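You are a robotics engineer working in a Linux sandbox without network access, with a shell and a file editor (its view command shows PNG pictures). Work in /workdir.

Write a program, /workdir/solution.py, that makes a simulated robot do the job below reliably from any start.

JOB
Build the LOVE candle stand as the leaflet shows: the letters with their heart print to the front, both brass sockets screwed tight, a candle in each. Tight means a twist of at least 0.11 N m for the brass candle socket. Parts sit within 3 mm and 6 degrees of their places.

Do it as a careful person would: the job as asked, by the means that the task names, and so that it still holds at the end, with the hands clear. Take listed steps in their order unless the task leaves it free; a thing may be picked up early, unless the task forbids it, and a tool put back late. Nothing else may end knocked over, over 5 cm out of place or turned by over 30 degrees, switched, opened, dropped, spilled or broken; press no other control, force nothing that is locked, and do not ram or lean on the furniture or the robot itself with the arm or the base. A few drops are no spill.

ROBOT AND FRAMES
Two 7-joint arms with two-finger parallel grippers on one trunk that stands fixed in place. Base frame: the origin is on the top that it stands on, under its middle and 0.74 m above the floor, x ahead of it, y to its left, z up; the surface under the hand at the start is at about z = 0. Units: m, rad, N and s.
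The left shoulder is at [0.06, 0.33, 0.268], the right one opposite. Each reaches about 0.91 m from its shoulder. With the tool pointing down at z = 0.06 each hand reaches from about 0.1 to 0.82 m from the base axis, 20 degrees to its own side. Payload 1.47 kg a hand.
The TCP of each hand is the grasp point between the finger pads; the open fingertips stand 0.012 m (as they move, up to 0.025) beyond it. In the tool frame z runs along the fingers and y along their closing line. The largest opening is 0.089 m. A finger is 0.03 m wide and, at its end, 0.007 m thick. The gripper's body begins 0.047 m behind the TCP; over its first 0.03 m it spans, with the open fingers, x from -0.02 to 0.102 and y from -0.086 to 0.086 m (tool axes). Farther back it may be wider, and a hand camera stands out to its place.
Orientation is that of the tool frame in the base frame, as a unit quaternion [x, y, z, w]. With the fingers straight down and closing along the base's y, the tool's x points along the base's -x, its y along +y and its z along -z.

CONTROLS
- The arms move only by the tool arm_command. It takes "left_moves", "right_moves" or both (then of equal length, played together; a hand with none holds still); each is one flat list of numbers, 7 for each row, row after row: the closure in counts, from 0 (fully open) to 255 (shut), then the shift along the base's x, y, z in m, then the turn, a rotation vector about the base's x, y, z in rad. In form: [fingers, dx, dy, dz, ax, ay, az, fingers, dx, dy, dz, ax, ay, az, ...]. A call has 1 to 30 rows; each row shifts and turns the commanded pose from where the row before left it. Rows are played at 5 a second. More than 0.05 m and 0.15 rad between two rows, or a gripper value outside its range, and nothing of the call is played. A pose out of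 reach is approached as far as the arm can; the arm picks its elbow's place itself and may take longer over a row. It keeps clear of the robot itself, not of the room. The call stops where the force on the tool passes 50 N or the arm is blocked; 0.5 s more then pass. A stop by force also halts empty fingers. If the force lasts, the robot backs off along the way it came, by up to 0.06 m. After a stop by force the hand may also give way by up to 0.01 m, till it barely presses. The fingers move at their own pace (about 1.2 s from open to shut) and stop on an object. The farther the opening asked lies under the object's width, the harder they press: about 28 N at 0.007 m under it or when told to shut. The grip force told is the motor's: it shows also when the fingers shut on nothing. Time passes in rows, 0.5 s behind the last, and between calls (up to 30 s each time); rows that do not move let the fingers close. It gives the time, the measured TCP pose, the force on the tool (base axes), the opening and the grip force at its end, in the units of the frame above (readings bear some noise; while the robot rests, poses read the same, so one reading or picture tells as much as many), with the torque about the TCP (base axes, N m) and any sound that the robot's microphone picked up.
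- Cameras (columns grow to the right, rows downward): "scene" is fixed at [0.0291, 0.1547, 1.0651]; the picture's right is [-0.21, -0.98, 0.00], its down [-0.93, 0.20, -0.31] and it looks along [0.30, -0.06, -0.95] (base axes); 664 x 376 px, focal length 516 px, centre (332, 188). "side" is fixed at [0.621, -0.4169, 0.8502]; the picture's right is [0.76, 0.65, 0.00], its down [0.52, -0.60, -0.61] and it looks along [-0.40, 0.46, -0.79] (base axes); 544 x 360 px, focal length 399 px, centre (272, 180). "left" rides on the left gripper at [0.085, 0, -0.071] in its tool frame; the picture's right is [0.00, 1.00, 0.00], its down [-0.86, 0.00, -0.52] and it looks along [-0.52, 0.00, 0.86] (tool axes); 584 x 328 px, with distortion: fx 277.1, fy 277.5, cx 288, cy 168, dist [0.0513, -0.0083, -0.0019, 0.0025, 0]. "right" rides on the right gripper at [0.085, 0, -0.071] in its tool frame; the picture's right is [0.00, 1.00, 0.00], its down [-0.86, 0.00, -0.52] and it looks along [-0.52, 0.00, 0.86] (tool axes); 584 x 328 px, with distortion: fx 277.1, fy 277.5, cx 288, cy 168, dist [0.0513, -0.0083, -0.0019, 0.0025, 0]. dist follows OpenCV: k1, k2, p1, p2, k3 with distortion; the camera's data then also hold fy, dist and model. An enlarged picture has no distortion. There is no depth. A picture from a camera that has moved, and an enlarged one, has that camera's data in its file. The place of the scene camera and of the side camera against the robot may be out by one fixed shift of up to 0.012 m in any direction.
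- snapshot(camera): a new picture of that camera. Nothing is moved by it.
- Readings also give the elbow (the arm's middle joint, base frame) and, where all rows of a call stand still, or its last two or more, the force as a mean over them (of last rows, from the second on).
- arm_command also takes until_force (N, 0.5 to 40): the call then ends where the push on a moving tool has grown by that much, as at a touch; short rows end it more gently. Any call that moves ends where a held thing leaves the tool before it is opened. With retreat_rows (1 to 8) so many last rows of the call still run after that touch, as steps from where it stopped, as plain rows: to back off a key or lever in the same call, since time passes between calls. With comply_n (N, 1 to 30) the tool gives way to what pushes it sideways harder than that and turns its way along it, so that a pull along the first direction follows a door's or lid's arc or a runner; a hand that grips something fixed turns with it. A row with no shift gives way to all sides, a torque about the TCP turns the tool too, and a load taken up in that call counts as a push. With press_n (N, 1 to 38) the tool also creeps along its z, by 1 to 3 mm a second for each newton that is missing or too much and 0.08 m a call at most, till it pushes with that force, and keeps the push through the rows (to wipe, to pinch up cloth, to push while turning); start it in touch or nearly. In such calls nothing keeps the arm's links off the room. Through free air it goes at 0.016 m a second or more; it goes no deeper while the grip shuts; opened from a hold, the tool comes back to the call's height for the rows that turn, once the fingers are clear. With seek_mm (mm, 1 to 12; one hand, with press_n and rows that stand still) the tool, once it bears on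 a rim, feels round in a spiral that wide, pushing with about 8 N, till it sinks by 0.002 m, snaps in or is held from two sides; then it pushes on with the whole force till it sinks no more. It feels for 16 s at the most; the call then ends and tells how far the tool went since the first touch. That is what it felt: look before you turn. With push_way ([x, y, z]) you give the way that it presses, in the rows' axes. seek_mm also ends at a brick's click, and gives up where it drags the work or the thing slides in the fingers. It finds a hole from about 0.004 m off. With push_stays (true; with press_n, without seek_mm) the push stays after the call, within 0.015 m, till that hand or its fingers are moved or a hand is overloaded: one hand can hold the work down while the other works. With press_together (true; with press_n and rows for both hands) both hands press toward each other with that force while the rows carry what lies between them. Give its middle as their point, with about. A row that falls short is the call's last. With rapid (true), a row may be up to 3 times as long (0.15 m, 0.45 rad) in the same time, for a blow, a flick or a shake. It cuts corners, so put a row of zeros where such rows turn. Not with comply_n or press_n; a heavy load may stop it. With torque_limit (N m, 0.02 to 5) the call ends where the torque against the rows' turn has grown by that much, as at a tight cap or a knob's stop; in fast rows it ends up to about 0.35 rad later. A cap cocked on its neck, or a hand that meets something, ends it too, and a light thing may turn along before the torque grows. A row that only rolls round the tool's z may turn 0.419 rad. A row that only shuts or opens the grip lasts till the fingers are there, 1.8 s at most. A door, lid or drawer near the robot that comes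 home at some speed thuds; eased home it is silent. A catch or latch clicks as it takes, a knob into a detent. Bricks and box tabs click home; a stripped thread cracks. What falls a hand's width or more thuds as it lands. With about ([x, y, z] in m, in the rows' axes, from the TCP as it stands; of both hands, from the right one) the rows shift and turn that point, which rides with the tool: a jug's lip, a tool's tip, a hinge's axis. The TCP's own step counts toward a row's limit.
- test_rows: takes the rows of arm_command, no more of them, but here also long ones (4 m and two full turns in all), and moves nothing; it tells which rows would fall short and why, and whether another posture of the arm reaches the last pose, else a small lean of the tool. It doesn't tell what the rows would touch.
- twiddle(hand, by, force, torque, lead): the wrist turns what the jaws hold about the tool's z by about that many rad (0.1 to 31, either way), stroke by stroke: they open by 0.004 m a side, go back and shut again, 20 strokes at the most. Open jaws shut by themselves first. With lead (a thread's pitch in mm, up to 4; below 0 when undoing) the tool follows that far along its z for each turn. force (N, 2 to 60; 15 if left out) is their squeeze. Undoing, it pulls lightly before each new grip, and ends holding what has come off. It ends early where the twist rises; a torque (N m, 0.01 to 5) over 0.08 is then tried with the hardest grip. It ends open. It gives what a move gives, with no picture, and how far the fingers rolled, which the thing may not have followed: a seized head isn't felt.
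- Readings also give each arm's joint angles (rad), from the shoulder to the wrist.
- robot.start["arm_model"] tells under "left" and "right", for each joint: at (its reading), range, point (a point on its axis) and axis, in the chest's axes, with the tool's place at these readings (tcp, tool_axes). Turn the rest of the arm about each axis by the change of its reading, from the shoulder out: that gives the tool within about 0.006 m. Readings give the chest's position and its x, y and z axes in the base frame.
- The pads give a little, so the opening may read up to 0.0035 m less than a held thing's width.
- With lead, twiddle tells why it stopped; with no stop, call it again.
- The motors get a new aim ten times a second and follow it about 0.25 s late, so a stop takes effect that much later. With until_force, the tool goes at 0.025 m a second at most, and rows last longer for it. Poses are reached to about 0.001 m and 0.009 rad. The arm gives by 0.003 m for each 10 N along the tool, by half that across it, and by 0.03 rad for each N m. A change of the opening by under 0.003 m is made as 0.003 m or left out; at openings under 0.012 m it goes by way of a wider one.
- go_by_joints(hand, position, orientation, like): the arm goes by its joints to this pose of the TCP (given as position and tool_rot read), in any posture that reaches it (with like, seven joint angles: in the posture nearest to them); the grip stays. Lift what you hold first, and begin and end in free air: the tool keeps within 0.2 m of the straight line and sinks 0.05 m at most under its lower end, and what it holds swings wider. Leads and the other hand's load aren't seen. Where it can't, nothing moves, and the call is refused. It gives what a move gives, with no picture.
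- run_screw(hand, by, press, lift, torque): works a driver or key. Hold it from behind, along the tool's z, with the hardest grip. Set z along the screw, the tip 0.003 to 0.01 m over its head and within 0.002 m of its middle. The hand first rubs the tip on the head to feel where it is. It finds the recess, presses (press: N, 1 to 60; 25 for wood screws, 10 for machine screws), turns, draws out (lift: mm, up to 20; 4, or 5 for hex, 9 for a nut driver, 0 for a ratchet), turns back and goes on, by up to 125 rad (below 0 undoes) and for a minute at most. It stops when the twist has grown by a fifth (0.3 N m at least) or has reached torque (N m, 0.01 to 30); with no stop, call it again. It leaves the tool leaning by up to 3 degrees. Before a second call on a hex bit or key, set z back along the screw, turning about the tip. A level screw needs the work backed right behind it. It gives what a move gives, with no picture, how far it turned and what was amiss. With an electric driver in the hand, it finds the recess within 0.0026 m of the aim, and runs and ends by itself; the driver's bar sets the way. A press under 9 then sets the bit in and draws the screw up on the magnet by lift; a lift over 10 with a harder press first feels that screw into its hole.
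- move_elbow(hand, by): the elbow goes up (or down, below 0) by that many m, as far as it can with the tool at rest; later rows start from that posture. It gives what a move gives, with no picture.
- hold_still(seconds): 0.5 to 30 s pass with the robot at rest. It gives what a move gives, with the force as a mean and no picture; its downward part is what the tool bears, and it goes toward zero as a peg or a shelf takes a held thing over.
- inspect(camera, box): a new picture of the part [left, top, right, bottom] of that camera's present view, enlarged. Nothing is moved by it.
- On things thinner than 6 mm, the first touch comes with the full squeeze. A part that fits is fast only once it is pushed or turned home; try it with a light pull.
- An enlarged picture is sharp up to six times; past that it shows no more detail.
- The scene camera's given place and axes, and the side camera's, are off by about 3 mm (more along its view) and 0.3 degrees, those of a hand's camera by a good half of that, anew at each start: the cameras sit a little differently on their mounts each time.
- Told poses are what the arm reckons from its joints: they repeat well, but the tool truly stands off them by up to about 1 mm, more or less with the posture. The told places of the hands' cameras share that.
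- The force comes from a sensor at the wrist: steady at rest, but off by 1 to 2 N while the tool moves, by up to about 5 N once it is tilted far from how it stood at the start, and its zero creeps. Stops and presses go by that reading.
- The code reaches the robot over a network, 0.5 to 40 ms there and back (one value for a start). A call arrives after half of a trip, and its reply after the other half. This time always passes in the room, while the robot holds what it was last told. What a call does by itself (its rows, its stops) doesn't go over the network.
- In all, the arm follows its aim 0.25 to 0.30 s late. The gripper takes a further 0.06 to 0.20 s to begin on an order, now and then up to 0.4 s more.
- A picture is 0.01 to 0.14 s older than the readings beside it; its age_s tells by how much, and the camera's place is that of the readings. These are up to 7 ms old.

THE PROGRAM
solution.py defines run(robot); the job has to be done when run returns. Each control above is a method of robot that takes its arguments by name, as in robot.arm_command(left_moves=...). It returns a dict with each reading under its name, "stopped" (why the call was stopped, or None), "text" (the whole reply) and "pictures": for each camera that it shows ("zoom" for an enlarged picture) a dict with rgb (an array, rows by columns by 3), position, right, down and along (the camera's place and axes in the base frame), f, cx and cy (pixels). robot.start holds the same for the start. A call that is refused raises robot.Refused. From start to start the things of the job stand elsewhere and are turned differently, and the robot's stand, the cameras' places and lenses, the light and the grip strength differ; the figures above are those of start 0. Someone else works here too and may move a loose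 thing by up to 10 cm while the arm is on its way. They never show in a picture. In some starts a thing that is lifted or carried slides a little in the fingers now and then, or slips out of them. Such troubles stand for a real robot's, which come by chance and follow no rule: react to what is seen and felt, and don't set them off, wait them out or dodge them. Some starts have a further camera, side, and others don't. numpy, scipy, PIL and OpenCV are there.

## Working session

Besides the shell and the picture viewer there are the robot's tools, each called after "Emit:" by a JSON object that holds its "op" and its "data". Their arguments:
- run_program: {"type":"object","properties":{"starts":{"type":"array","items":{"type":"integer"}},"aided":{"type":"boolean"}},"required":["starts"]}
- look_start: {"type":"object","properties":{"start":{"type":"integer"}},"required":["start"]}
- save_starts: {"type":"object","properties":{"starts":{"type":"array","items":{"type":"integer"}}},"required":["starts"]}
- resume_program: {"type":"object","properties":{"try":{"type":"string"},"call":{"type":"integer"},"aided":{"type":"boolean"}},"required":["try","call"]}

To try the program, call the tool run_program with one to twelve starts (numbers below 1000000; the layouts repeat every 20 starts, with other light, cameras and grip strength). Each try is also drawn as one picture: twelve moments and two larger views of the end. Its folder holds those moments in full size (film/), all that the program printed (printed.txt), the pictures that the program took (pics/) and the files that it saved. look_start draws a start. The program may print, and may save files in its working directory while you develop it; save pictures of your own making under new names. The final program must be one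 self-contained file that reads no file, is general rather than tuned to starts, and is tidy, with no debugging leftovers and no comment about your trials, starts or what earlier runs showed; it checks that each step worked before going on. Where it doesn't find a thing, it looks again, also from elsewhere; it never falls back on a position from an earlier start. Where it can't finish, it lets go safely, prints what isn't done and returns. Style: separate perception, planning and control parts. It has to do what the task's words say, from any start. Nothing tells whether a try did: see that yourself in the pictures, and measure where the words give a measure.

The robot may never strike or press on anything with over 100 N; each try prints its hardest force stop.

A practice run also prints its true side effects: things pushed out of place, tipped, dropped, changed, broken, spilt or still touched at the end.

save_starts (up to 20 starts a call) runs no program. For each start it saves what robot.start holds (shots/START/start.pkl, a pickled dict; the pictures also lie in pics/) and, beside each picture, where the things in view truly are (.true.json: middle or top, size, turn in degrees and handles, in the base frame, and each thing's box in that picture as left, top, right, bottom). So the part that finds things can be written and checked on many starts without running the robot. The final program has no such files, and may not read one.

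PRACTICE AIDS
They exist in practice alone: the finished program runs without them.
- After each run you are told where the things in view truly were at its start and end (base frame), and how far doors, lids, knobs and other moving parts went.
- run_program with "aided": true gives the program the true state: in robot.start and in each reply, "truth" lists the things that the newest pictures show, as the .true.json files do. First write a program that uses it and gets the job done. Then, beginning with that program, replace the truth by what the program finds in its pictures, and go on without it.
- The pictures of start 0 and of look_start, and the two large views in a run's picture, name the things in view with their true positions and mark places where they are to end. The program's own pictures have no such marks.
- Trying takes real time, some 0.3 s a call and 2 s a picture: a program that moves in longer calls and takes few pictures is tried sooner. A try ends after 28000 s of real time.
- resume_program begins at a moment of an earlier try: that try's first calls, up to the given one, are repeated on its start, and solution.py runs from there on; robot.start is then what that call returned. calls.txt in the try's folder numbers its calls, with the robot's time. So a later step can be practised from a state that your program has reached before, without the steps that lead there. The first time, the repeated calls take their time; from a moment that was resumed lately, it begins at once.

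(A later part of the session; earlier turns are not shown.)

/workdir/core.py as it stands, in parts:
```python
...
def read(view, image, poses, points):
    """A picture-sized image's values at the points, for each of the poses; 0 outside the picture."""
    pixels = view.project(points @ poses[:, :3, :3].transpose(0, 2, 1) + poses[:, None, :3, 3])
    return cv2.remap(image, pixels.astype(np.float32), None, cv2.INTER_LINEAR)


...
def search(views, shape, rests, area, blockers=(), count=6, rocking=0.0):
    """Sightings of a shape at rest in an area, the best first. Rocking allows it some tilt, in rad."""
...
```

```bash
cd /workdir && grep -n -v "^   fit#\|steady_twist\|^   cal\|true in hand" runs/025_start146/log.txt | cut -c1-190 | sed -n '/DROP socket by the L/,$p' | grep -v "go_by_joints\|feel_down" | head -120
```

```text
54:!! DROP socket by the L 1/44 [ 0.322 -0.316  0.091]
55:!! SETBACK in carry_to the socket has slipped out of the fingers
56:Setback: the socket has slipped out of the fingers.
57: withdraw t118 l tool(420.0 346.8 300.1 h-180) w88.9 ey0.35 j4 2.23  
58: withdraw t120 r tool(322.8 -315.4 199.5 h25) w0.0 ey-0.23 j4 2.72  
64:   search#15 stand 2s s0.92(365.8 -51.0 27.0 y-89.0 t0.0) s0.92(365.8 -51.0 27.0 y-89.0 t0.0) s0.56(364.9 6.8 27.0 y-89.1 t0.0)
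65:   search#16 letter board 1s s0.89(343.2 259.8 15.0 y90.1 t0.0) s0.89(343.2 259.8 15.0 y0.1 t0.0) s0.89(343.2 259.8 15.0 y0.1 t0.0)
66:   search#17 candle board 1s s0.84(348.6 -347.6 15.0 y83.6 t0.0) s0.84(348.6 -347.6 15.0 y-6.4 t0.0) s0.64(353.3 250.2 15.0 y90.1 t0.0)
67:   search#18 leaflet 2s s0.58(517.4 -98.0 -0.0 y-88.7 t0.0) s0.47(698.7 -107.2 0.0 y88.1 t0.0) s0.36(312.3 -103.5 -0.0 y-88.7 t0.0)
69:!! posture off right [ 0.94  0.03 -0.25  1.97  0.01  1.14  0.27] [0.613, 0.033, 0.084, 1.967, -0.003, 1.141, 0.281]
75:== review_seats t150 
79:   search#23 L 2s s0.71(289.3 309.4 15.0 y-87.8 t0.0) s0.44(289.7 210.5 15.0 y-88.9 t0.0) s0.43(289.8 207.1 15.0 y88.3 t0.0)
80:   search#24 O 2s s0.90(289.2 208.9 15.0 y90.1 t0.0) s0.90(289.2 208.9 15.0 y-89.9 t0.0) s0.49(288.7 307.5 15.0 y90.4 t0.0)
81:   search#25 V 2s s0.88(398.8 309.8 15.0 y-89.5 t0.0) s0.88(398.8 309.8 15.0 y90.5 t0.0) s0.88(398.8 309.8 15.0 y-89.5 t0.0)
82:   search#26 E 2s s0.97(288.7 309.5 15.0 y-89.5 t0.0) s0.97(288.7 309.5 15.0 y-89.5 t0.0) s0.72(288.8 309.6 15.0 y90.8 t0.0)
84:   search#27 L 2s s0.94(399.1 209.9 15.0 y-90.2 t0.0) s0.94(399.1 209.9 15.0 y-90.2 t0.0) s0.69(398.9 238.7 15.0 y91.1 t0.0)
85:== examine t169 
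89:   search#28 socket 0s s0.87(299.0 -387.4 15.0 y-1.7 t0.0) s0.87(299.0 -387.4 15.0 y1.6 t0.0) s0.87(321.6 -315.0 15.0 y9.8 t0.0)
90:   search#29 candle 1s s0.91(393.7 -398.0 3.0 y-7.3 t0.0) s0.90(393.7 -398.0 3.0 y-11.6 t0.0) s0.78(403.6 -308.7 3.0 y4.6 t0.0)
91:== examine t180 
92:== survey t180 
100: take t208 r tool(323.1 -314.9 47.4 h25) w29.2 ey-0.27 j4 2.95 load(322.3 -315.2 14.8 y24.7 t0.1) 
101: lift t210 r tool(323.1 -315.0 71.9 h25) w29.2 ey-0.26 j4 2.93 load(322.3 -315.3 39.3 y24.7 t0.1) 
102:    | stopped in row 4 (right hand): the held thing left the tool; the commanded pose is now the measured one
103:!! SETBACK in carry_to the socket has slipped out of the fingers
104:Setback: the socket has slipped out of the fingers.
105: withdraw t212 l tool(420.2 348.8 300.1 h-180) w88.9 ey0.34 j4 2.23  
106: withdraw t213 r tool(323.9 -297.0 200.8 h39) w0.0 ey-0.24 j4 2.71  
112:   search#34 stand 2s s0.91(365.7 -51.0 27.0 y-88.9 t0.0) s0.91(365.7 -51.0 27.0 y-88.9 t0.0) s0.56(364.6 6.9 27.0 y-89.0 t0.0)
113:   search#35 letter board 1s s0.89(342.9 259.5 15.0 y0.2 t0.0) s0.89(342.9 259.5 15.0 y90.2 t0.0) s0.89(342.9 259.5 15.0 y0.2 t0.0)
114:   search#36 candle board 2s s0.87(348.9 -347.7 15.0 y83.6 t0.0) s0.87(348.9 -347.8 15.0 y-6.4 t0.0) s0.64(353.1 249.9 15.0 y0.1 t0.0)
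115:   search#37 leaflet 2s s0.61(516.8 -96.7 0.0 y-88.6 t0.0) s0.44(698.5 -95.7 0.0 y88.0 t0.0) s0.27(600.7 -198.3 0.0 y-26.8 t0.0)
117:!! posture off right [ 0.95  0.03 -0.25  1.97  0.01  1.14  0.27] [0.614, 0.038, 0.084, 1.96, -0.003, 1.147, 0.279]
123:== review_seats t245 
127:   search#42 L 2s s0.75(289.3 309.1 15.0 y-88.4 t0.0) s0.46(290.2 210.3 15.0 y-86.9 t0.0) s0.45(271.9 324.0 15.0 y-144.5 t0.0)
128:   search#43 O 2s s0.90(289.3 208.7 15.0 y-89.8 t0.0) s0.90(289.3 208.7 15.0 y90.3 t0.0) s0.49(288.8 307.2 15.0 y-90.1 t0.0)
129:   search#44 V 2s s0.86(398.9 309.6 15.0 y90.6 t0.0) s0.86(398.9 309.6 15.0 y-89.4 t0.0) s0.86(398.9 309.6 15.0 y-89.4 t0.0)
130:   search#45 E 2s s0.95(288.8 309.2 15.0 y-89.8 t0.0) s0.95(288.8 309.2 15.0 y-89.8 t0.0) s0.67(288.8 309.3 15.0 y90.8 t0.0)
132:   search#46 L 2s s0.94(399.3 209.7 15.0 y-90.1 t0.0) s0.57(399.9 209.6 26.0 y-88.5 t0.0) s0.57(399.9 209.6 26.0 y-88.4 t0.0)
133:== examine t265 
137:   search#47 socket 1s s0.85(299.2 -387.3 15.0 y-5.5 t0.0) s0.84(299.2 -387.3 15.0 y-6.6 t0.0) s0.35(333.6 -282.2 15.0 y0.6 t0.0)
138:   search#48 candle 1s s0.88(393.7 -397.8 3.0 y-5.7 t0.0) s0.88(393.7 -397.8 3.0 y-5.8 t0.0) s0.84(403.7 -308.6 3.0 y-15.3 t0.0)
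140:   search#49 socket 1s s0.31(335.4 -275.9 15.0 y26.7 t0.0) s0.30(336.2 -272.6 15.0 y36.9 t0.0) s0.30(335.1 -275.6 15.0 y31.1 t0.0)
142:   search#50 socket 1s s0.33(336.0 -272.7 15.0 y39.3 t0.0) s0.32(336.0 -272.6 15.0 y40.3 t0.0) s0.32(335.9 -272.6 15.0 y38.4 t0.0)
144:   search#51 socket 1s s0.33(335.8 -276.1 15.0 y20.8 t0.0) s0.33(336.0 -272.6 15.0 y36.7 t0.0) s0.27(326.9 -295.1 15.0 y-9.1 t0.0)
145:== examine t288 
148:   search#52 socket 1s s0.64(328.8 -262.3 30.4 y-9.1 t91.9) s0.53(328.7 -272.5 41.1 y20.7 t174.8) s0.46(328.6 -266.5 26.2 y19.8 t66.6)
151:   search#54 socket 2s s0.79(323.7 -296.5 30.1 y171.4 t89.9) s0.53(335.8 -264.4 32.1 y-14.3 t91.5) s0.50(335.5 -264.3 31.8 y-13.5 t91.3)
153:== examine t300 
154:== sweep t300 socket
155:== survey t300 
159: take_fallen t329 l tool(329.3 -264.7 41.9 h82) w28.8 ey0.25 j4 1.97 load(323.8 -296.4 30.2 y171.7 t90.0) 
160: lift t331 l tool(329.5 -264.3 66.7 h82) w28.8 ey0.26 j4 2.00 load(324.0 -296.0 55.0 y171.7 t90.0) 
163: let_go t344 l tool(207.0 1.9 77.4 h122) w45.4 ey0.23 j4 2.09  
164: set_down t344 l tool(207.0 1.9 77.4 h122) w45.4 ey0.23 j4 2.09  
165: withdraw t347 l tool(207.2 2.3 199.5 h122) w45.4 ey0.26 j4 1.96  
168:   search#56 socket 1s s0.89(200.7 9.4 0.7 y-4.9 t0.3) s0.89(200.7 9.4 0.7 y-4.7 t0.3) s0.87(200.7 9.4 0.7 y28.8 t0.3)
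170:== examine t356 
171:== sweep t356 socket
172:== stand_aside t356 
173:!! swing none 1.0 [ 0.26 -0.02  0.21] [ 1.22 -0.2  -0.17  2.32 -0.04  1.02  0.61] -> [0.2  0.01 0.03] [ 1.23  0.03 -0.07  2.68  0.01  0.43  0.02]
180: take t381 l tool(200.6 8.7 33.1 h115) w29.5 ey0.27 j4 2.68 load(199.1 8.4 0.5 y115.1 t0.2) 
181: lift t383 l tool(201.1 8.4 58.1 h115) w29.5 ey0.30 j4 2.67 load(199.6 8.1 25.5 y115.1 t0.2) 
187: carry_to t392 l tool(364.0 100.0 72.2 h-112) w29.5 ey0.30 j4 2.56 load(363.3 99.1 39.6 y-111.8 t0.2) 
192: lower t398 l tool(364.1 99.8 64.1 h-112) w29.2 ey0.29 j4 2.56 load(363.1 98.5 31.4 y-112.4 t0.2) 0.004362699113198015
193: put_in t398 l tool(364.1 99.8 64.1 h-112) w29.2 ey0.29 j4 2.56 load(363.1 98.5 31.4 y-112.4 t0.2) 
217: let_go t516 l tool(362.4 98.8 102.0 h61) w45.7 ey0.31 j4 2.54  
220: screw t516 l tool(362.4 98.8 102.0 h61) w45.7 ey0.31 j4 2.54  
221:== fill t516 socket by the L
230: take t536 r tool(300.0 -387.7 47.6 h40) w28.8 ey-0.21 j4 2.99 load(300.0 -386.8 14.7 y39.5 t0.2) 
231: lift t538 r tool(300.1 -387.6 72.3 h40) w28.8 ey-0.19 j4 2.97 load(300.1 -386.7 39.4 y39.5 t0.2) 
232:!! DROP socket by the E 7/43 [ 0.307 -0.367  0.107]
233:!! SETBACK in carry_to the socket has slipped out of the fingers
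234:Setback: the socket has slipped out of the fingers.
235: withdraw t544 l tool(420.1 347.8 300.5 h-180) w45.7 ey0.34 j4 2.22  
236: withdraw t546 r tool(307.9 -368.1 200.0 h71) w0.0 ey-0.17 j4 2.75  
242:   search#84 stand 2s s0.95(365.0 -51.6 27.0 y-88.5 t0.0) s0.95(365.0 -51.6 27.0 y-88.5 t0.0) s0.60(363.4 6.2 27.0 y-88.5 t0.0)
243:   search#85 letter board 1s s0.89(343.1 259.5 15.0 y0.1 t0.0) s0.89(343.1 259.5 15.0 y90.1 t0.0) s0.89(343.1 259.5 15.0 y0.1 t0.0)
244:   search#86 candle board 1s s0.85(349.0 -347.8 15.0 y83.6 t0.0) s0.85(349.0 -347.8 15.0 y-6.4 t0.0) s0.64(353.2 249.9 15.0 y90.2 t0.0)
245:   search#87 leaflet 1s s0.65(517.3 -98.1 0.0 y-88.6 t0.0) s0.51(699.1 -97.6 0.0 y88.0 t0.0) s0.22(332.9 -90.4 -0.0 y-81.8 t0.0)
247:!! posture off right [ 0.95  0.03 -0.25  1.97  0.01  1.14  0.26] [0.6, 0.033, 0.096, 1.97, 0.0, 1.138, 0.267]
256:== review_seats t575 
260:   search#95 L 2s s0.72(289.3 309.5 15.0 y-88.2 t0.0) s0.44(290.2 207.3 15.0 y87.3 t0.0) s0.44(271.5 324.7 15.0 y-145.1 t0.0)
261:   search#96 O 2s s0.90(289.1 209.0 15.0 y-89.8 t0.0) s0.90(289.1 209.0 15.0 y90.2 t0.0) s0.50(288.6 307.5 15.0 y-90.2 t0.0)
262:   search#97 V 2s s0.87(398.8 309.8 15.0 y90.7 t0.0) s0.87(398.8 309.8 15.0 y-89.3 t0.0) s0.87(398.8 309.8 15.0 y-89.3 t0.0)
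263:   search#98 E 2s s0.96(288.6 309.6 15.0 y-89.8 t0.0) s0.96(288.6 309.6 15.0 y-89.8 t0.0) s0.66(288.6 309.6 15.0 y90.5 t0.0)
265:   search#99 L 2s s0.92(399.2 210.1 15.0 y-90.1 t0.0) s0.92(399.2 210.1 15.0 y-90.1 t0.0) s0.63(399.8 239.2 15.0 y88.0 t0.0)
266:== examine t594 
270:   search#100 socket 0s s0.87(305.3 -360.3 15.0 y-25.4 t0.0) s0.87(305.3 -360.3 15.0 y5.4 t0.0)
271:   search#101 candle 1s s0.84(393.9 -398.1 3.0 y4.2 t0.0) s0.80(403.6 -309.0 3.0 y-10.6 t0.0) s0.79(403.6 -309.0 3.0 y-15.2 t0.0)
272:== examine t605 
273:== survey t605 
278:!! SETBACK in take the socket is not where it was
279:Setback: the socket is not where it was.
280: withdraw t617 l tool(420.5 347.5 299.9 h-180) w88.9 ey0.34 j4 2.22  
281: withdraw t619 r tool(306.0 -360.2 200.2 h65) w50.0 ey-0.15 j4 2.74  
287:   search#105 stand 2s s0.89(364.9 -51.6 27.0 y-88.6 t0.0) s0.89(364.9 -51.6 27.0 y-88.6 t0.0) s0.56(363.5 6.4 27.0 y-88.6 t0.0)
288:   search#106 letter board 1s s0.86(342.9 259.8 15.0 y0.2 t0.0) s0.86(342.9 259.8 15.0 y90.2 t0.0) s0.86(342.9 259.8 15.0 y0.2 t0.0)
289:   search#107 candle board 1s s0.82(348.8 -347.7 15.0 y83.6 t0.0) s0.82(348.8 -347.7 15.0 y-6.4 t0.0) s0.65(353.0 250.1 15.0 y90.2 t0.0)
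290:   search#108 leaflet 2s s0.62(517.6 -98.0 0.0 y-88.6 t0.0) s0.39(699.0 -97.0 0.0 y87.9 t0.0) s0.27(359.8 -103.4 0.0 y-75.0 t0.0)
292:!! posture off right [ 0.95  0.03 -0.25  1.97  0.01  1.14  0.27] [0.634, 0.031, 0.063, 1.972, -0.002, 1.14, 0.272]
301:== review_seats t647 
305:   search#116 L 2s s0.68(289.4 309.4 15.0 y-88.0 t0.0) s0.44(290.3 210.6 15.0 y-86.3 t0.0) s0.41(399.7 311.0 26.0 y99.4 t0.0)
306:   search#117 O 2s s0.93(289.2 208.9 15.0 y-89.8 t0.0) s0.93(289.2 208.9 15.0 y90.2 t0.0) s0.52(288.8 307.5 15.0 y-89.7 t0.0)
307:   search#118 V 2s s0.88(398.9 309.9 15.0 y90.4 t0.0) s0.88(398.9 309.9 15.0 y-89.6 t0.0) s0.88(398.9 309.9 15.0 y-89.6 t0.0)
308:   search#119 E 2s s0.97(288.8 309.6 15.0 y-89.7 t0.0) s0.97(288.8 309.6 15.0 y-89.7 t0.0) s0.68(288.8 309.7 15.0 y90.6 t0.0)
310:   search#120 L 2s s0.93(399.3 210.0 15.0 y-90.1 t0.0) s0.93(399.3 210.0 15.0 y-90.1 t0.0) s0.66(399.5 239.0 15.0 y89.5 t0.0)
311:== examine t666 
315:   search#121 socket 0s s0.80(310.8 -285.9 15.0 y15.9 t0.0) s0.80(310.8 -285.9 15.0 y20.4 t0.0) s0.79(310.8 -285.9 15.0 y-8.7 t0.0)
316:   search#122 candle 1s s0.87(393.7 -397.9 3.0 y4.3 t0.0) s0.86(403.8 -308.7 3.0 y-7.8 t0.0) s0.86(393.7 -397.9 3.0 y7.6 t0.0)
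317:== examine t676 
318:== survey t676 
322:!! elbow repicked right [-0.69 -0.82  1.    2.91  0.85  0.96  2.68] pred [-0.77 -0.64  1.17  2.93  0.95  0.75  2.65] got [-0.6  -0.5   0.97  2.96  0.74  0.62  2.8 ] [-0.02 -0.18  0.51] [
327: take t701 r tool(310.9 -286.4 47.0 h0) w29.5 ey-0.23 j4 2.96 load(311.7 -286.6 14.9 y0.9 t0.3) 
328: lift t703 r tool(311.5 -286.5 72.1 h0) w29.5 ey-0.22 j4 2.94 load(312.3 -286.7 40.0 y0.9 t0.3) 
334: carry_to t717 r tool(369.0 -201.5 71.6 h-23) w29.5 ey-0.33 j4 2.72 load(369.4 -202.1 39.7 y-22.5 t0.2) 
340: lower t722 r tool(368.5 -200.9 63.1 h-22) w29.5 ey-0.33 j4 2.73 load(369.0 -201.9 31.1 y-22.0 t0.2) 0.004123216740179049
341: put_in t722 r tool(368.5 -200.9 63.1 h-22) w29.5 ey-0.33 j4 2.73 load(369.0 -201.9 31.1 y-22.0 t0.2) 
374: let_go t864 r tool(368.3 -200.7 101.3 h-116) w45.4 ey-0.33 j4 2.70  
377: screw t864 r tool(368.3 -200.7 101.3 h-116) w45.4 ey-0.33 j4 2.70  
```

```bash
cd /workdir && cat > lg.py <<'EOF'
import sys,glob,re
L=open(glob.glob(f'/workdir/runs/{sys.argv[1]}*/log.txt')[0]).read().split('\n')
a,b=int(sys.argv[2]),int(sys.argv[3]); skip=re.compile(sys.argv[4] if len(sys.argv)>4 else 'steady_twist|   cal|true in hand|search#\\d+ (stand|letter board|candle board|leaflet)|go_by_joints|^Setback')
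for i,l in enumerate(L[a-1:b],a):
    if not skip.search(l): print(i,l[:175])
EOF
python lg.py 025_start146 378 480 | head -90
```

```text
378 == fill t864 socket by the E
381    fit#148 L s0.90 (399.3 210.0 15.0 y-89.6 t0.0) d [0.  0.1 0. ] [0.  0.  0.6]
382    fit#149 L s0.92 (399.1 209.8 15.0 y-89.8 t0.0) d [-0.1 -0.3  0. ] [ 0.   0.  -0.2]
383  feel_down t880 l tool(399.2 218.1 54.5 h90) w32.4 ey0.32 j4 2.65  False
384    fit#150 L s0.93 (399.2 209.8 15.0 y-89.7 t0.0) d [ 0. -0.  0.] [0. 0. 0.]
386    fit#151 L s0.91 (398.6 209.9 14.9 y-89.8 t0.1) d [ 0.   0.8 -0. ] [0. 0. 0.]
387  take t882 l tool(399.0 218.0 54.6 h90) w11.9 ey0.32 j4 2.66 load(398.6 209.9 14.9 y-89.8 t0.1) 
388  lift t884 l tool(399.5 217.7 80.1 h90) w11.9 ey0.32 j4 2.64 load(399.2 209.6 40.4 y-89.8 t0.3) 
390    fit#152 L s0.57 (369.5 35.7 123.1 y-89.1 t0.3) d [0.  0.5 0. ] [-0.1 -0.   0.1]
392    fit#153 stand s1.00 (365.5 -51.3 27.0 y-88.8 t0.0) d [ 1.3  0.2 -0. ] [0.  0.  0.1]
393  feel_down t891 l tool(372.6 43.3 97.7 h92) w11.9 ey0.29 j4 2.40 load(371.7 35.8 58.2 y-88.5 t0.1) True
394  carry_to t892 l tool(372.6 43.4 115.0 h92) w11.9 ey0.29 j4 2.38 load(371.7 35.9 75.5 y-88.5 t0.2) 
396    fit#154 L s0.44 (371.3 35.5 75.5 y-88.7 t0.1) d [ 0.   0.3 -0. ] [0.  0.  0.1]
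397    fit#155 stand s0.90 (365.6 -51.6 27.0 y-88.8 t0.0) d [ 0.1 -0.3 -0. ] [ 0.  0. -0.]
398  feel_down t900 l tool(372.5 43.6 96.9 h91) w11.9 ey0.29 j4 2.40 load(371.1 35.7 57.4 y-88.8 t0.0) True
399  lower t900 l tool(372.5 43.6 96.9 h91) w11.9 ey0.29 j4 2.40 load(371.1 35.7 57.4 y-88.8 t0.0) 0.030359315900943012
400  feel_down t908 l tool(360.8 43.4 98.3 h91) w11.9 ey0.29 j4 2.43 load(359.5 35.5 58.8 y-88.8 t0.1) True
401  lower t908 l tool(360.8 43.4 98.3 h91) w11.9 ey0.29 j4 2.43 load(359.5 35.5 58.8 y-88.8 t0.1) 0.03176841235761822
402  gauge t909 l tool(359.8 43.4 103.8 h91) w11.9 ey0.29 j4 2.42 load(358.5 35.5 43.5 y-88.8 t0.1) 
404    fit#156 L s0.73 (359.4 35.4 43.5 y-88.6 t0.3) d [-0.  -0.7 -0. ] [ 0.1 -0.  -0.1]
405    fit#157 stand s1.00 (365.7 -51.8 27.0 y-88.8 t0.0) d [ 0.2 -0.3 -0. ] [0. 0. 0.]
406  feel_down t916 l tool(372.3 42.9 95.8 h92) w11.9 ey0.29 j4 2.40 load(372.0 34.9 35.5 y-88.4 t0.3) True
407  lower t916 l tool(372.3 42.9 95.8 h92) w11.9 ey0.29 j4 2.40 load(372.0 34.9 35.5 y-88.4 t0.3) 0.008452608870587755
409    fit#158 L s0.69 (372.2 35.3 50.8 y-88.4 t0.4) d [-0.  0. -0.] [ 0.1  0.  -0.2]
410    fit#159 stand s1.00 (365.8 -51.8 27.0 y-88.8 t0.0) d [0.  0.1 0. ] [ 0.  0. -0.]
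411  feel_down t924 l tool(372.6 42.3 95.6 h92) w11.9 ey0.29 j4 2.39 load(372.3 34.3 35.4 y-88.3 t0.4) True
412  lower t924 l tool(372.6 42.3 95.6 h92) w11.9 ey0.29 j4 2.39 load(372.3 34.3 35.4 y-88.3 t0.4) 0.008374406797486557
414    fit#160 L s0.68 (372.4 34.6 50.2 y-88.3 t0.5) d [-0.   0.2 -0. ] [ 0.1  0.  -0.2]
415    fit#161 stand s1.00 (365.6 -51.7 27.0 y-88.8 t0.0) d [-0.2  0.1  0. ] [0. 0. 0.]
416  feel_down t930 l tool(373.0 44.6 95.8 h91) w11.9 ey0.29 j4 2.39 load(372.0 36.7 35.2 y-88.8 t0.1) True
417  lower t930 l tool(373.0 44.6 95.8 h91) w11.9 ey0.29 j4 2.39 load(372.0 36.7 35.2 y-88.8 t0.1) 0.008247409286502673
418  feel_down t936 l tool(359.7 43.3 98.0 h91) w11.9 ey0.29 j4 2.42 load(358.7 35.4 37.4 y-88.8 t0.1) True
419  lower t936 l tool(359.7 43.3 98.0 h91) w11.9 ey0.29 j4 2.42 load(358.7 35.4 37.4 y-88.8 t0.1) 0.01044740928650268
420  gauge t937 l tool(359.7 43.3 104.2 h91) w11.9 ey0.29 j4 2.42 load(358.8 35.3 44.2 y-88.8 t0.1) 
422    fit#162 L s0.76 (358.8 35.3 44.5 y-88.7 t0.1) d [-0.   0.1 -0. ] [ 0.1  0.  -0.1]
423    fit#163 stand s1.00 (365.8 -51.8 27.0 y-88.8 t0.0) d [ 0.2 -0.1  0. ] [0. 0. 0.]
424  feel_down t941 l tool(373.1 41.1 95.1 h91) w11.9 ey0.28 j4 2.38 load(372.3 33.2 35.4 y-88.7 t0.2) True
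425  lower t941 l tool(373.1 41.1 95.1 h91) w11.9 ey0.28 j4 2.38 load(372.3 33.2 35.4 y-88.7 t0.2) 0.008358918007998858
427    fit#164 L s0.70 (372.5 33.5 50.7 y-88.6 t0.2) d [ 0.   0.1 -0. ] [ 0.1  0.  -0.1]
428    fit#165 stand s1.00 (365.7 -51.8 27.0 y-88.8 t0.0) d [-0.1 -0.   0. ] [ 0.  0. -0.]
429  feel_down t950 l tool(373.4 44.8 95.9 h91) w11.9 ey0.29 j4 2.39 load(372.4 36.8 36.0 y-88.8 t0.1) True
430  lower t950 l tool(373.4 44.8 95.9 h91) w11.9 ey0.29 j4 2.39 load(372.4 36.8 36.0 y-88.8 t0.1) 0.008968788508197573
432    fit#166 L s0.73 (373.1 37.3 51.0 y-88.5 t0.4) d [0.  0.1 0. ] [ 0.1  0.  -0.1]
433    fit#167 stand s0.98 (365.7 -51.6 27.0 y-88.9 t0.0) d [0.  0.2 0. ] [ 0.   0.  -0.1]
434  feel_down t958 l tool(372.7 43.3 95.4 h91) w11.9 ey0.29 j4 2.39 load(371.7 35.8 35.4 y-89.0 t0.3) True
435  lower t958 l tool(372.7 43.3 95.4 h91) w11.9 ey0.29 j4 2.39 load(371.7 35.8 35.4 y-89.0 t0.3) 0.00836334140147938
436  feel_down t967 l tool(360.3 43.0 98.0 h91) w11.9 ey0.29 j4 2.41 load(358.8 35.6 38.0 y-88.5 t0.3) True
437  lower t967 l tool(360.3 43.0 98.0 h91) w11.9 ey0.29 j4 2.41 load(358.8 35.6 38.0 y-88.5 t0.3) 0.010965330716726007
438  gauge t968 l tool(360.5 42.9 104.0 h91) w11.9 ey0.29 j4 2.41 load(359.1 35.4 44.0 y-88.5 t0.2) 
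440    fit#168 L s0.71 (358.9 35.1 44.2 y-88.5 t0.2) d [ 0. -0.  0.] [-0.   0.   0.1]
441    fit#169 stand s1.00 (365.6 -51.6 27.0 y-88.8 t0.0) d [-0.1 -0.   0. ] [0.  0.  0.1]
442  feel_down t974 l tool(373.7 43.6 95.5 h91) w11.9 ey0.28 j4 2.38 load(371.9 35.9 35.7 y-89.0 t0.3) True
443  lower t974 l tool(373.7 43.6 95.5 h91) w11.9 ey0.28 j4 2.38 load(371.9 35.9 35.7 y-89.0 t0.3) 0.008740483072411175
445    fit#170 L s0.70 (372.5 35.6 50.9 y-88.9 t0.2) d [0. 0. 0.] [ 0.1 -0.  -0. ]
446    fit#171 stand s1.00 (365.6 -51.7 27.0 y-88.8 t0.0) d [-0.  -0.1  0. ] [ 0.   0.  -0.1]
447  feel_down t983 l tool(373.6 40.2 94.7 h90) w11.9 ey0.28 j4 2.38 load(372.2 32.3 34.8 y-89.0 t0.1) True
448  lower t983 l tool(373.6 40.2 94.7 h90) w11.9 ey0.28 j4 2.38 load(372.2 32.3 34.8 y-89.0 t0.1) 0.007824423761310595
450    fit#172 L s0.67 (371.9 32.4 50.1 y-89.0 t0.1) d [0. 0. 0.] [ 0.  0. -0.]
451    fit#173 stand s1.00 (365.7 -51.8 27.0 y-88.9 t0.0) d [ 0.1 -0.   0. ] [ 0.  0. -0.]
452  feel_down t989 l tool(373.5 45.8 96.0 h90) w11.9 ey0.29 j4 2.39 load(372.3 37.6 36.3 y-89.0 t0.1) True
453  lower t989 l tool(373.5 45.8 96.0 h90) w11.9 ey0.29 j4 2.39 load(372.3 37.6 36.3 y-89.0 t0.1) 0.009281624278826783
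454  feel_down t995 l tool(360.3 43.1 98.0 h91) w11.9 ey0.29 j4 2.41 load(359.2 35.1 38.3 y-88.9 t0.0) True
455  lower t995 l tool(360.3 43.1 98.0 h91) w11.9 ey0.29 j4 2.41 load(359.2 35.1 38.3 y-88.9 t0.0) 0.011258674365133295
456  gauge t996 l tool(360.4 43.2 103.4 h91) w11.9 ey0.29 j4 2.41 load(359.3 35.2 43.4 y-88.9 t0.0) 
457 !! SETBACK in put_in the letter L does not go in
459  feel_down t1011 l tool(221.5 -139.1 79.9 h90) w11.9 ey0.21 j4 2.12 load(220.1 -147.3 19.9 y-89.7 t0.2) False
460  feel_down t1014 l tool(221.4 -139.5 70.7 h90) w11.9 ey0.21 j4 2.12 load(220.0 -147.7 10.7 y-89.7 t0.2) True
461  let_go t1017 l tool(221.1 -139.4 123.3 h90) w28.1 ey0.23 j4 2.09  
462  set_down t1017 l tool(221.1 -139.4 123.3 h90) w28.1 ey0.23 j4 2.09  
463  withdraw t1017 l tool(221.1 -139.4 123.3 h90) w28.1 ey0.23 j4 2.09  
464  withdraw t1017 r tool(420.3 -451.9 299.8 h-180) w45.4 ey-0.32 j4 2.17  
476    fit#178 stand s0.93 (363.9 -51.5 27.0 y-89.1 t0.0) d [-0.4 -0.   0. ] [0.  0.  0.1]
477    fit#179 socket s0.72 (361.3 98.4 27.5 y-89.1 t0.6) d [ 0.1 -0.2  0.5] [0.5 0.1 0. ]
478    fit#180 socket s0.79 (361.9 98.0 28.6 y-89.1 t0.5) d [ 0.5  0.4 -0.4] [0.5 0.2 0. ]
479    fit#181 socket s0.75 (362.4 97.6 30.0 y-89.1 t0.3) d [ 0.9  0.8 -1.2] [ 0.1  0.3 -0. ]
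480    fit#182 socket s0.94 (366.5 -201.3 27.1 y-89.1 t0.2) d [-0.2  0.1  0.1] [-0.1  0.2  0. ]
```

```bash
cd /workdir && sed -n '383,406p' runs/025_start146/log.txt | grep "true in hand" | cut -c1-200; cat slides.py; for r in runs/02[15]_start* runs/01[0-9]_start1[0-9][0-9] runs/020_start1*; do [ -f $r/log.txt ] && grep -H "true in hand" $r/log.txt | python -c "
import sys,re
best={}
for l in sys.stdin:
    m=re.search(r'true in hand (.{8}) .*\'tilt\': (\d+)',l)
    if m: best[m[1]]=max(best.get(m[1],0),int(m[2]))
print('$r',{k:v for k,v in best.items() if v>1})"; done
```

```text
    true in hand letter l [8.  0.1 9.6] est [ 8.2 -0.3  9.2] {'size': [0.048, 0.012, 0.083], 'tilt': 1}
    true in hand letter l [ 9.3 -0.1 24.6] est [7.5 0.7 9. ] {'size': [0.048, 0.012, 0.083], 'tilt': 8}
    true in hand letter l [ 9.3 -0.1 24.6] est [7.4 1.2 9. ] {'size': [0.048, 0.012, 0.083], 'tilt': 8}
    true in hand letter l [ 9.4  0.1 29. ] est [7.8 1.3 9. ] {'size': [0.048, 0.012, 0.083], 'tilt': 11}
    true in hand letter l [ 8.4  0.2 28.8] est [ 7.9  1.7 29.8] {'size': [0.048, 0.012, 0.083], 'tilt': 11}
import sys,re,glob,numpy as np
for f in sorted(glob.glob(f'runs/{sys.argv[1]}*/log.txt')):
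    print(f); prev=None; t=0
    for l in open(f):
        m=re.search(r' t(\d+) ',l)
        if m: t=m.group(1)
        if l.startswith((' let_go','!! SET')): prev=None
        if l.startswith('!! SET'): print('  ',t,l[:110].strip())
        if 'true in hand' in l:
            v=[np.array(x.split(),float) for x in re.findall(r'\[([^\]]*)\]',l)[:2]]; tl=int(re.search(r"'tilt': (\d+)",l).group(1))
            if prev is not None and (np.abs(v[0]-prev[0]).max()>1.8 or abs(tl-prev[1])>1): print('  ',t,l[17:26],'moved',(v[0]-prev[0]).round(1),'tilt',prev[1],tl,'err',(v[0]-v[1]).round(1))
            prev=v[0],tl
runs/021_start122 {}
runs/021_start123 {}
runs/021_start127 {}
runs/021_start129 {}
runs/021_start133 {'letter e': 4}
runs/021_start134 {'letter o': 2}
runs/025_start141 {}
runs/025_start146 {'letter l': 11}
runs/025_start150 {}
runs/025_start155 {}
runs/015_start101 {'e socket': 7}
runs/015_start102 {'letter l': 3}
runs/015_start103 {}
runs/015_start104 {}
runs/015_start105 {}
runs/015_start106 {}
runs/015_start107 {'letter l': 2}
runs/015_start113 {}
runs/016_start101 {'letter l': 3}
runs/016_start102 {}
runs/016_start107 {}
runs/016_start108 {'letter l': 5, 'letter o': 2}
runs/016_start113 {}
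runs/016_start114 {}
```

```bash
cd /workdir && python show.py 025_start146 151 152 154 156 && python lg.py 025_start146 481 560 'steady|   cal|true in|search#\d+ (stand|letter board|candle board|leaflet)|go_by|^Setback|fit#|feel_down' | head -50
```

```text
484 == review_seats t1044 
488    search#186 L 2s s0.72(289.1 309.8 15.0 y-88.3 t0.0) s0.44(296.8 309.7 26.0 y-92.1 t0.0) s0.43(271.5 325.0 15.0 y-145.2 t0.0)
489    search#187 O 2s s0.89(288.9 209.2 15.0 y90.0 t0.0) s0.89(288.9 209.2 15.0 y-90.0 t0.0) s0.49(288.5 307.9 15.0 y-90.0 t0.0)
490    search#188 V 2s s0.86(398.6 310.1 15.0 y-89.3 t0.0) s0.86(398.6 310.1 15.0 y-89.3 t0.0) s0.86(398.6 310.1 15.0 y90.7 t0.0)
491    search#189 E 2s s0.96(288.5 309.9 15.0 y-89.8 t0.0) s0.96(288.6 309.9 15.0 y-89.8 t0.0) s0.64(288.6 309.9 15.0 y90.5 t0.0)
494    search#191 L 2s s0.76(289.5 310.0 15.0 y-89.3 t0.0) s0.65(289.6 310.0 15.0 y-89.5 t0.0) s0.43(288.1 210.5 15.0 y-98.3 t0.0)
496    search#192 L 2s s0.37(297.3 303.8 26.0 y-93.6 t0.0) s0.36(288.9 181.1 15.0 y-106.7 t0.0) s0.36(285.7 211.6 15.0 y-104.5 t0.0)
498    search#193 L 3s s0.30(396.0 310.2 15.0 y103.6 t0.0) s0.28(290.2 209.5 26.0 y-86.0 t0.0) s0.26(401.1 307.0 26.0 y96.4 t0.0)
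499 == examine t1075 
503    search#194 candle 1s s0.87(393.8 -397.9 3.0 y8.0 t0.0) s0.84(403.7 -308.7 3.0 y-15.3 t0.0) s0.84(403.7 -308.7 3.0 y-7.7 t0.0)
504 == examine t1088 
507    search#195 L 7s s0.95(218.5 -100.5 23.6 y16.0 t90.2) s0.57(219.3 -39.9 8.7 y-124.4 t89.5) s0.54(218.6 -75.3 -0.1 y88.4 t2.2)
509 == examine t1098 
510 == sweep t1098 L
511 == survey t1098 
514  take_fallen t1135 r tool(219.2 -49.1 32.4 h-91) w11.9 ey-0.21 j4 2.36 load(218.6 -100.5 23.8 y51.7 t90.4) 
515  lift t1137 r tool(218.3 -49.1 58.2 h-91) w11.9 ey-0.23 j4 2.36 load(217.7 -100.5 49.6 y51.7 t90.4) 
518  let_go t1153 r tool(453.5 -53.8 123.3 h-135) w28.1 ey-0.42 j4 2.79  
519  set_down t1153 r tool(453.5 -53.8 123.3 h-135) w28.1 ey-0.42 j4 2.79  
520  withdraw t1155 r tool(453.5 -54.4 200.6 h-135) w28.1 ey-0.43 j4 2.83  
524    search#197 L 9s s0.95(459.6 -48.3 11.4 y-135.1 t0.1) s0.95(459.6 -48.3 11.4 y-135.1 t0.1) s0.95(459.6 -48.3 11.4 y-135.1 t0.1)
526 == examine t1166 
527 == sweep t1166 L
528 == stand_aside t1166 
537  take t1197 r tool(464.0 -42.7 53.8 h-135) w11.9 ey-0.25 j4 2.36 load(458.0 -47.6 11.5 y-135.3 t0.1) 
538  lift t1199 r tool(464.1 -42.8 78.6 h-135) w11.9 ey-0.26 j4 2.36 load(458.1 -47.7 36.3 y-135.3 t0.1) 
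544  carry_to t1205 r tool(371.2 42.8 85.8 h-89) w11.9 ey-0.25 j4 2.33 load(370.5 35.4 43.5 y-89.1 t0.2) 
549  lower t1212 r tool(372.0 41.9 74.6 h-89) w11.9 ey-0.25 j4 2.33 load(371.4 34.7 32.8 y-89.2 t0.3) 0.005800461904285063
551  lower t1219 r tool(385.0 41.9 85.5 h-89) w11.9 ey-0.25 j4 2.29 load(384.3 34.7 43.7 y-89.2 t0.2) 0.016699342859286072
552  gauge t1220 r tool(384.7 41.8 91.1 h-89) w11.9 ey-0.25 j4 2.29 load(384.1 34.6 43.6 y-89.2 t0.3) 
557  lower t1226 r tool(371.7 41.9 83.3 h-89) w11.9 ey-0.25 j4 2.34 load(371.0 34.8 35.4 y-88.9 t0.4) 0.00842622899922732
```

View /workdir/tmp/a.png

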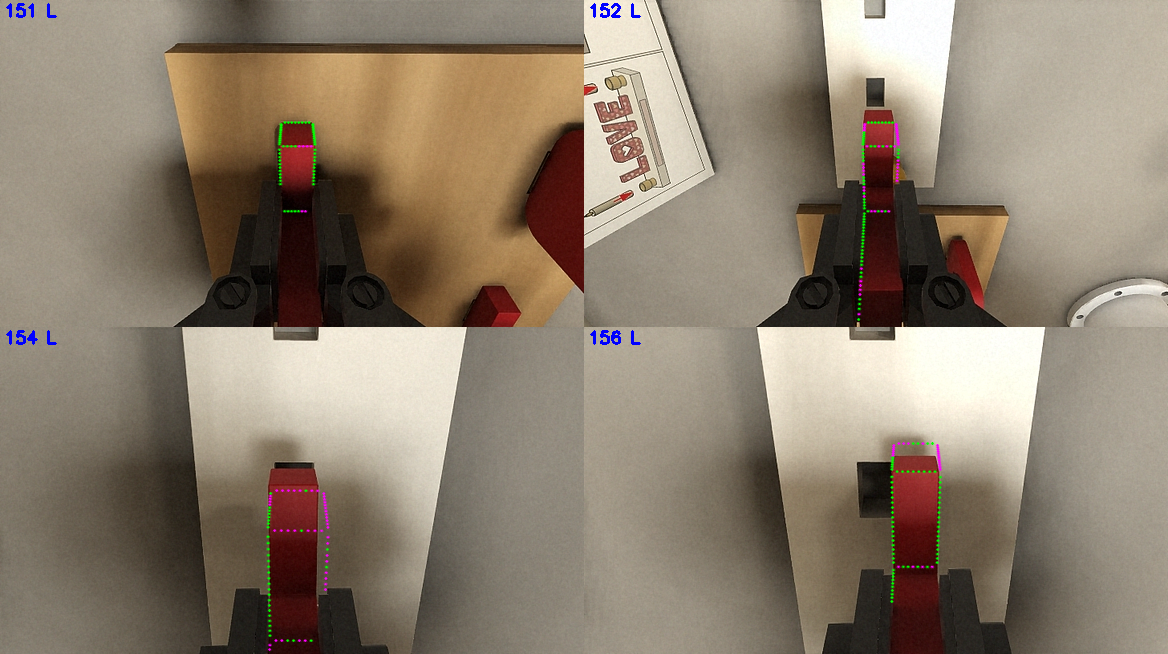

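```bash
cd /workdir && n=$(grep -n "DROP letter O" runs/025_start150/log.txt | cut -d: -f1); python lg.py 025_start150 $n $((n+110)) 'steady|   cal|true in|search#\d+ (stand|letter board|candle board|leaflet|V|E|candle)|^Setback|fit#|feel_down' | cut -c1-210| head -64
```

```text
282 !! DROP letter O 10/16 [0.296 0.15  0.183]
283 !! SETBACK in carry_to the O has slipped out of the fingers
285  withdraw t653 l tool(297.5 151.2 200.2 h89) w0.0 ey0.20 j4 2.77  
286  withdraw t653 r tool(420.1 -388.0 300.1 h-180) w44.8 ey-0.34 j4 2.22  
287  go_by_joints t659 l tool(420.0 412.0 299.4 h-180) w88.8 ey0.34 j4 2.20  True
288  go_by_joints t662 l tool(450.2 99.5 299.5 h-151) w88.8 ey0.32 j4 1.94  True
289  go_by_joints t665 l tool(419.5 411.5 299.6 h180) w88.8 ey0.34 j4 2.21  True
290  go_by_joints t667 r tool(450.2 -99.5 300.4 h152) w88.5 ey-0.32 j4 1.94  True
291  go_by_joints t669 r tool(419.6 -388.3 300.0 h180) w88.5 ey-0.34 j4 2.22  True
296  go_by_joints t678 r tool(398.3 -9.6 299.8 h162) w88.5 ey-0.30 j4 1.89  True
297  go_by_joints t681 r tool(393.3 44.9 239.9 h-152) w88.5 ey-0.27 j4 1.89  True
307 == review_seats t681 
308  go_by_joints t686 r tool(421.1 -387.5 300.5 h-180) w88.5 ey-0.34 j4 2.21  True
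309  go_by_joints t688 l tool(361.9 313.8 299.6 h145) w88.8 ey0.35 j4 2.38  True
310  go_by_joints t691 l tool(353.5 405.3 232.8 h-134) w88.8 ey0.35 j4 2.56  True
311    search#123 O 2s s0.51(257.9 411.2 15.0 y83.3 t0.0) s0.51(257.9 411.2 15.0 y-96.8 t0.0) s0.50(257.9 411.2 15.0 y83.2 t0.0)
314  go_by_joints t698 l tool(375.1 361.2 232.9 h-174) w88.8 ey0.34 j4 2.52  True
315    search#126 O 2s s0.30(261.8 412.4 26.0 y-78.3 t0.0) s0.30(268.5 413.6 26.0 y-85.1 t0.0) s0.30(261.3 412.5 15.0 y100.8 t0.0)
316  go_by_joints t702 l tool(294.4 424.8 232.6 h-83) w88.8 ey0.22 j4 2.67  True
317    search#127 O 2s s0.35(258.7 416.3 26.0 y79.0 t0.0) s0.34(258.7 416.3 26.0 y79.0 t0.0) s0.26(258.9 412.3 15.0 y-101.5 t0.0)
318 == examine t702 
319  go_by_joints t708 l tool(420.5 411.6 299.2 h180) w88.8 ey0.34 j4 2.20  True
320  go_by_joints t711 r tool(383.1 -352.9 300.3 h144) w88.5 ey-0.34 j4 2.33  True
321  go_by_joints t715 r tool(377.7 -263.4 235.0 h-136) w88.5 ey-0.35 j4 2.49  True
323 == examine t715 
324  go_by_joints t719 r tool(420.0 -389.2 299.9 h-180) w88.5 ey-0.34 j4 2.22  True
325  go_by_joints t722 l tool(312.9 82.3 300.0 h103) w88.8 ey0.35 j4 2.25  True
326  go_by_joints t727 l tool(367.0 153.6 220.3 h-177) w88.8 ey0.34 j4 2.44  True
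327    search#129 O 6s s0.50(261.8 161.3 15.9 y152.8 t99.7) s0.48(262.1 162.3 9.1 y-24.4 t99.1) s0.46(267.2 140.5 10.3 y97.6 t10.7)
329  go_by_joints t736 l tool(352.5 107.1 205.1 h142) w88.8 ey0.34 j4 2.43  True
330    search#131 O 12s s0.45(230.7 96.5 6.8 y153.0 t82.3) s0.44(230.6 96.7 6.6 y-27.7 t81.6) s0.43(229.0 97.8 8.7 y150.5 t78.4)
332 == examine t736 
333  go_by_joints t751 l tool(303.1 68.5 220.6 h100) w88.8 ey0.35 j4 2.43  True
334  go_by_joints t755 l tool(360.6 139.7 219.8 h-180) w88.8 ey0.34 j4 2.44  True
335    search#133 O 7s s0.49(262.0 161.9 15.2 y151.5 t100.9) s0.49(229.1 97.7 8.5 y-34.8 t74.7) s0.48(262.1 161.8 15.4 y-29.9 t103.9)
337  go_by_joints t764 l tool(345.0 93.9 205.3 h140) w88.8 ey0.34 j4 2.42  True
338    search#135 O 11s s0.50(229.1 97.6 9.1 y-33.4 t75.8) s0.49(229.3 98.5 3.8 y146.5 t72.4) s0.48(229.0 97.6 9.0 y147.1 t76.1)
340 == examine t764 
341  go_by_joints t779 l tool(446.9 74.1 220.3 h112) w88.8 ey0.30 j4 2.08  True
342  go_by_joints t785 l tool(449.7 201.7 250.2 h-116) w88.8 ey0.34 j4 2.20  True
343    search#137 O 4s s0.44(343.6 105.2 26.4 y-41.5 t0.3) s0.44(340.8 102.4 19.1 y139.7 t3.2) s0.41(300.1 143.4 49.5 y-38.8 t81.7)
344  go_by_joints t795 l tool(385.7 76.5 219.9 h60) w88.8 ey0.33 j4 2.26  True
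345    search#138 O 4s s0.36(332.1 93.2 90.7 y-82.9 t171.5) s0.35(314.5 169.4 32.5 y-78.9 t59.9) s0.33(329.9 99.2 54.4 y-95.3 t98.4)
346 == examine t796 
347 == examine t801 
348  go_by_joints t805 l tool(334.8 234.6 220.0 h129) w88.8 ey0.35 j4 2.62  True
349  go_by_joints t809 l tool(350.8 323.0 220.2 h-150) w88.8 ey0.34 j4 2.62  True
350    search#139 O 2s s0.59(370.1 401.4 13.9 y-100.7 t5.2) s0.55(369.9 398.9 19.2 y78.6 t5.9) s0.45(387.8 379.0 84.1 y-10.0 t175.4)
351  go_by_joints t814 l tool(358.1 276.0 204.4 h170) w88.8 ey0.34 j4 2.62  True
352    search#140 O 3s s0.52(365.6 408.9 11.3 y-90.3 t9.6) s0.38(365.0 381.6 83.3 y-92.0 t158.7) s0.38(358.6 396.6 15.8 y109.7 t14.4)
353 == examine t814 
354  go_by_joints t820 l tool(419.4 411.3 299.8 h-180) w88.8 ey0.34 j4 2.20  True
355  go_by_joints t822 r tool(357.3 6.9 299.7 h-166) w88.5 ey-0.31 j4 1.95  True
356 !! posture off right [ 1.04 -0.06  0.01  2.13  0.    1.07 -0.6 ] [0.885, -0.056, 0.159, 2.129, 0.009, 1.068, -0.609]
357  go_by_joints t827 r tool(285.2 59.4 219.6 h-86) w88.5 ey-0.30 j4 2.13  True
358    search#141 O 1s s0.32(269.7 80.2 16.8 y-129.3 t98.1) s0.24(242.4 59.7 2.1 y-170.5 t94.4) s0.24(228.3 81.1 16.2 y-10.6 t102.8)
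359 !! posture off right [ 1.17  0.   -0.22  2.1   0.    1.04 -0.  ] [0.815, 0.0, 0.127, 2.105, 0.002, 1.035, 0.0]
360  go_by_joints t831 r tool(331.8 44.8 206.5 h-126) w88.5 ey-0.29 j4 2.10  True
361    search#142 O 3s s0.30(282.2 89.4 27.2 y34.4 t109.8) s0.28(272.9 64.3 -1.0 y28.7 t83.5) s0.26(250.4 80.5 5.8 y-151.5 t92.2)
362 == examine t831 
363  go_by_joints t836 r tool(419.5 -388.4 299.9 h180) w88.5 ey-0.34 j4 2.22  True
364  go_by_joints t840 l tool(479.0 327.2 299.4 h-146) w88.8 ey0.35 j4 2.05  True
365  go_by_joints t843 l tool(490.3 280.1 205.7 h173) w88.8 ey0.33 j4 2.21  True
366    search#143 O 0s s0.27(296.8 392.6 29.1 y-77.9 t95.8) s0.21(306.3 393.8 28.1 y99.9 t101.5)
```

```bash
cd /workdir && n=$(grep -n "SETBACK in take_fallen" runs/025_start155/log.txt | head -1| cut -d: -f1); sed -n "$((n-9)),$((n+3))p" runs/025_start155/log.txt | cut -c1-330; echo; grep -n "stand_aside\|take_fallen\|slipped\|set_down" runs/025_start155/log.txt runs/025_start150/log.txt | cut -c1-180
```

```text
 go_by_joints t972 l tool(424.1 -25.7 220.0 h171) w88.7 ey0.26 j4 1.90  True
   search#196 candle 2s s0.88(417.6 31.8 9.5 y145.8 t88.9) s0.79(472.5 113.2 11.4 y-34.4 t91.1) s0.54(361.2 -88.3 26.5 y-8.0 t1.5)
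   fit#197 candle s0.82 (417.9 31.7 10.6 y145.7 t88.9) d [ 0.5 -0.2  1.2] [ 0.  -0.  -0.2]
== examine t973 
== sweep t973 candle
== survey t973 
 go_by_joints t984 l tool(419.9 351.5 299.7 h-180) w88.7 ey0.34 j4 2.23  True
 go_by_joints t986 r tool(420.1 -448.4 299.8 h180) w40.8 ey-0.31 j4 2.17  False
    | right hand out of reach, approached as far as the arm can: row 22 (row 22: the arm is stretched; short by 0.015 m and 0.035 rad)
!! SETBACK in take_fallen the right hand did not get there: out of reach
Setback: the right hand did not get there: out of reach.
 withdraw t991 l tool(420.0 351.4 299.7 h-180) w88.7 ey0.34 j4 2.23  
 withdraw t991 r tool(439.1 51.2 299.5 h-125) w40.8 ey-0.13 j4 0.36  

runs/025_start155/log.txt:110:!! SETBACK in carry_to the socket has slipped out of the fingers
runs/025_start155/log.txt:111:Setback: the socket has slipped out of the fingers.
runs/025_start155/log.txt:246:!! SETBACK in carry_to the O has slipped out of the fingers
runs/025_start155/log.txt:247:Setback: the O has slipped out of the fingers.
runs/025_start155/log.txt:298: take_fallen t645 r tool(307.0 148.6 39.4 h-84) w12.0 ey-0.18 j4 1.89 load(301.0 195.8 35.3 y-36.0 t95.5) 
runs/025_start155/log.txt:302: set_down t656 r tool(213.9 -1.2 121.8 h-39) w28.5 ey-0.31 j4 2.48  
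runs/025_start155/log.txt:311:== stand_aside t672 
runs/025_start155/log.txt:315: take_fallen t701 r tool(217.1 -11.0 30.6 h-38) w12.0 ey-0.26 j4 2.52 load(174.3 23.1 24.6 y153.9 t90.6) 
runs/025_start155/log.txt:320: set_down t716 r tool(198.8 -104.1 122.6 h-90) w28.5 ey-0.27 j4 2.31  
runs/025_start155/log.txt:328:== stand_aside t727 
runs/025_start155/log.txt:434:!! SETBACK in carry_to the candle has slipped out of the fingers
runs/025_start155/log.txt:435:Setback: the candle has slipped out of the fingers.
runs/025_start155/log.txt:483:!! SETBACK in take_fallen the right hand did not get there: out of reach
runs/025_start155/log.txt:532:!! SETBACK in take_fallen the right hand did not get there: out of reach
runs/025_start155/log.txt:581:!! SETBACK in take_fallen the right hand did not get there: out of reach
runs/025_start155/log.txt:630:!! SETBACK in take_fallen the right hand did not get there: out of reach
runs/025_start150/log.txt:108:!! SETBACK in carry_to the socket has slipped out of the fingers
runs/025_start150/log.txt:109:Setback: the socket has slipped out of the fingers.
runs/025_start150/log.txt:164: take_fallen t365 r tool(326.7 -184.4 25.7 h-86) w29.1 ey-0.31 j4 2.84 load(327.4 -194.8 14.4 y-175.7 t90.1) 
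runs/025_start150/log.txt:169: set_down t380 r tool(154.0 6.9 69.0 h-176) w45.1 ey-0.32 j4 2.66  
runs/025_start150/log.txt:177:== stand_aside t391 
runs/025_start150/log.txt:180: take_fallen t412 r tool(174.4 16.5 27.9 h4) w29.1 ey-0.22 j4 2.08 load(142.5 13.5 14.8 y94.3 t89.8) 
runs/025_start150/log.txt:185: set_down t428 r tool(220.4 -38.6 74.5 h-90) w45.1 ey-0.25 j4 2.23  
runs/025_start150/log.txt:193:== stand_aside t440 
runs/025_start150/log.txt:283:!! SETBACK in carry_to the O has slipped out of the fingers
runs/025_start150/log.txt:284:Setback: the O has slipped out of the fingers.
```

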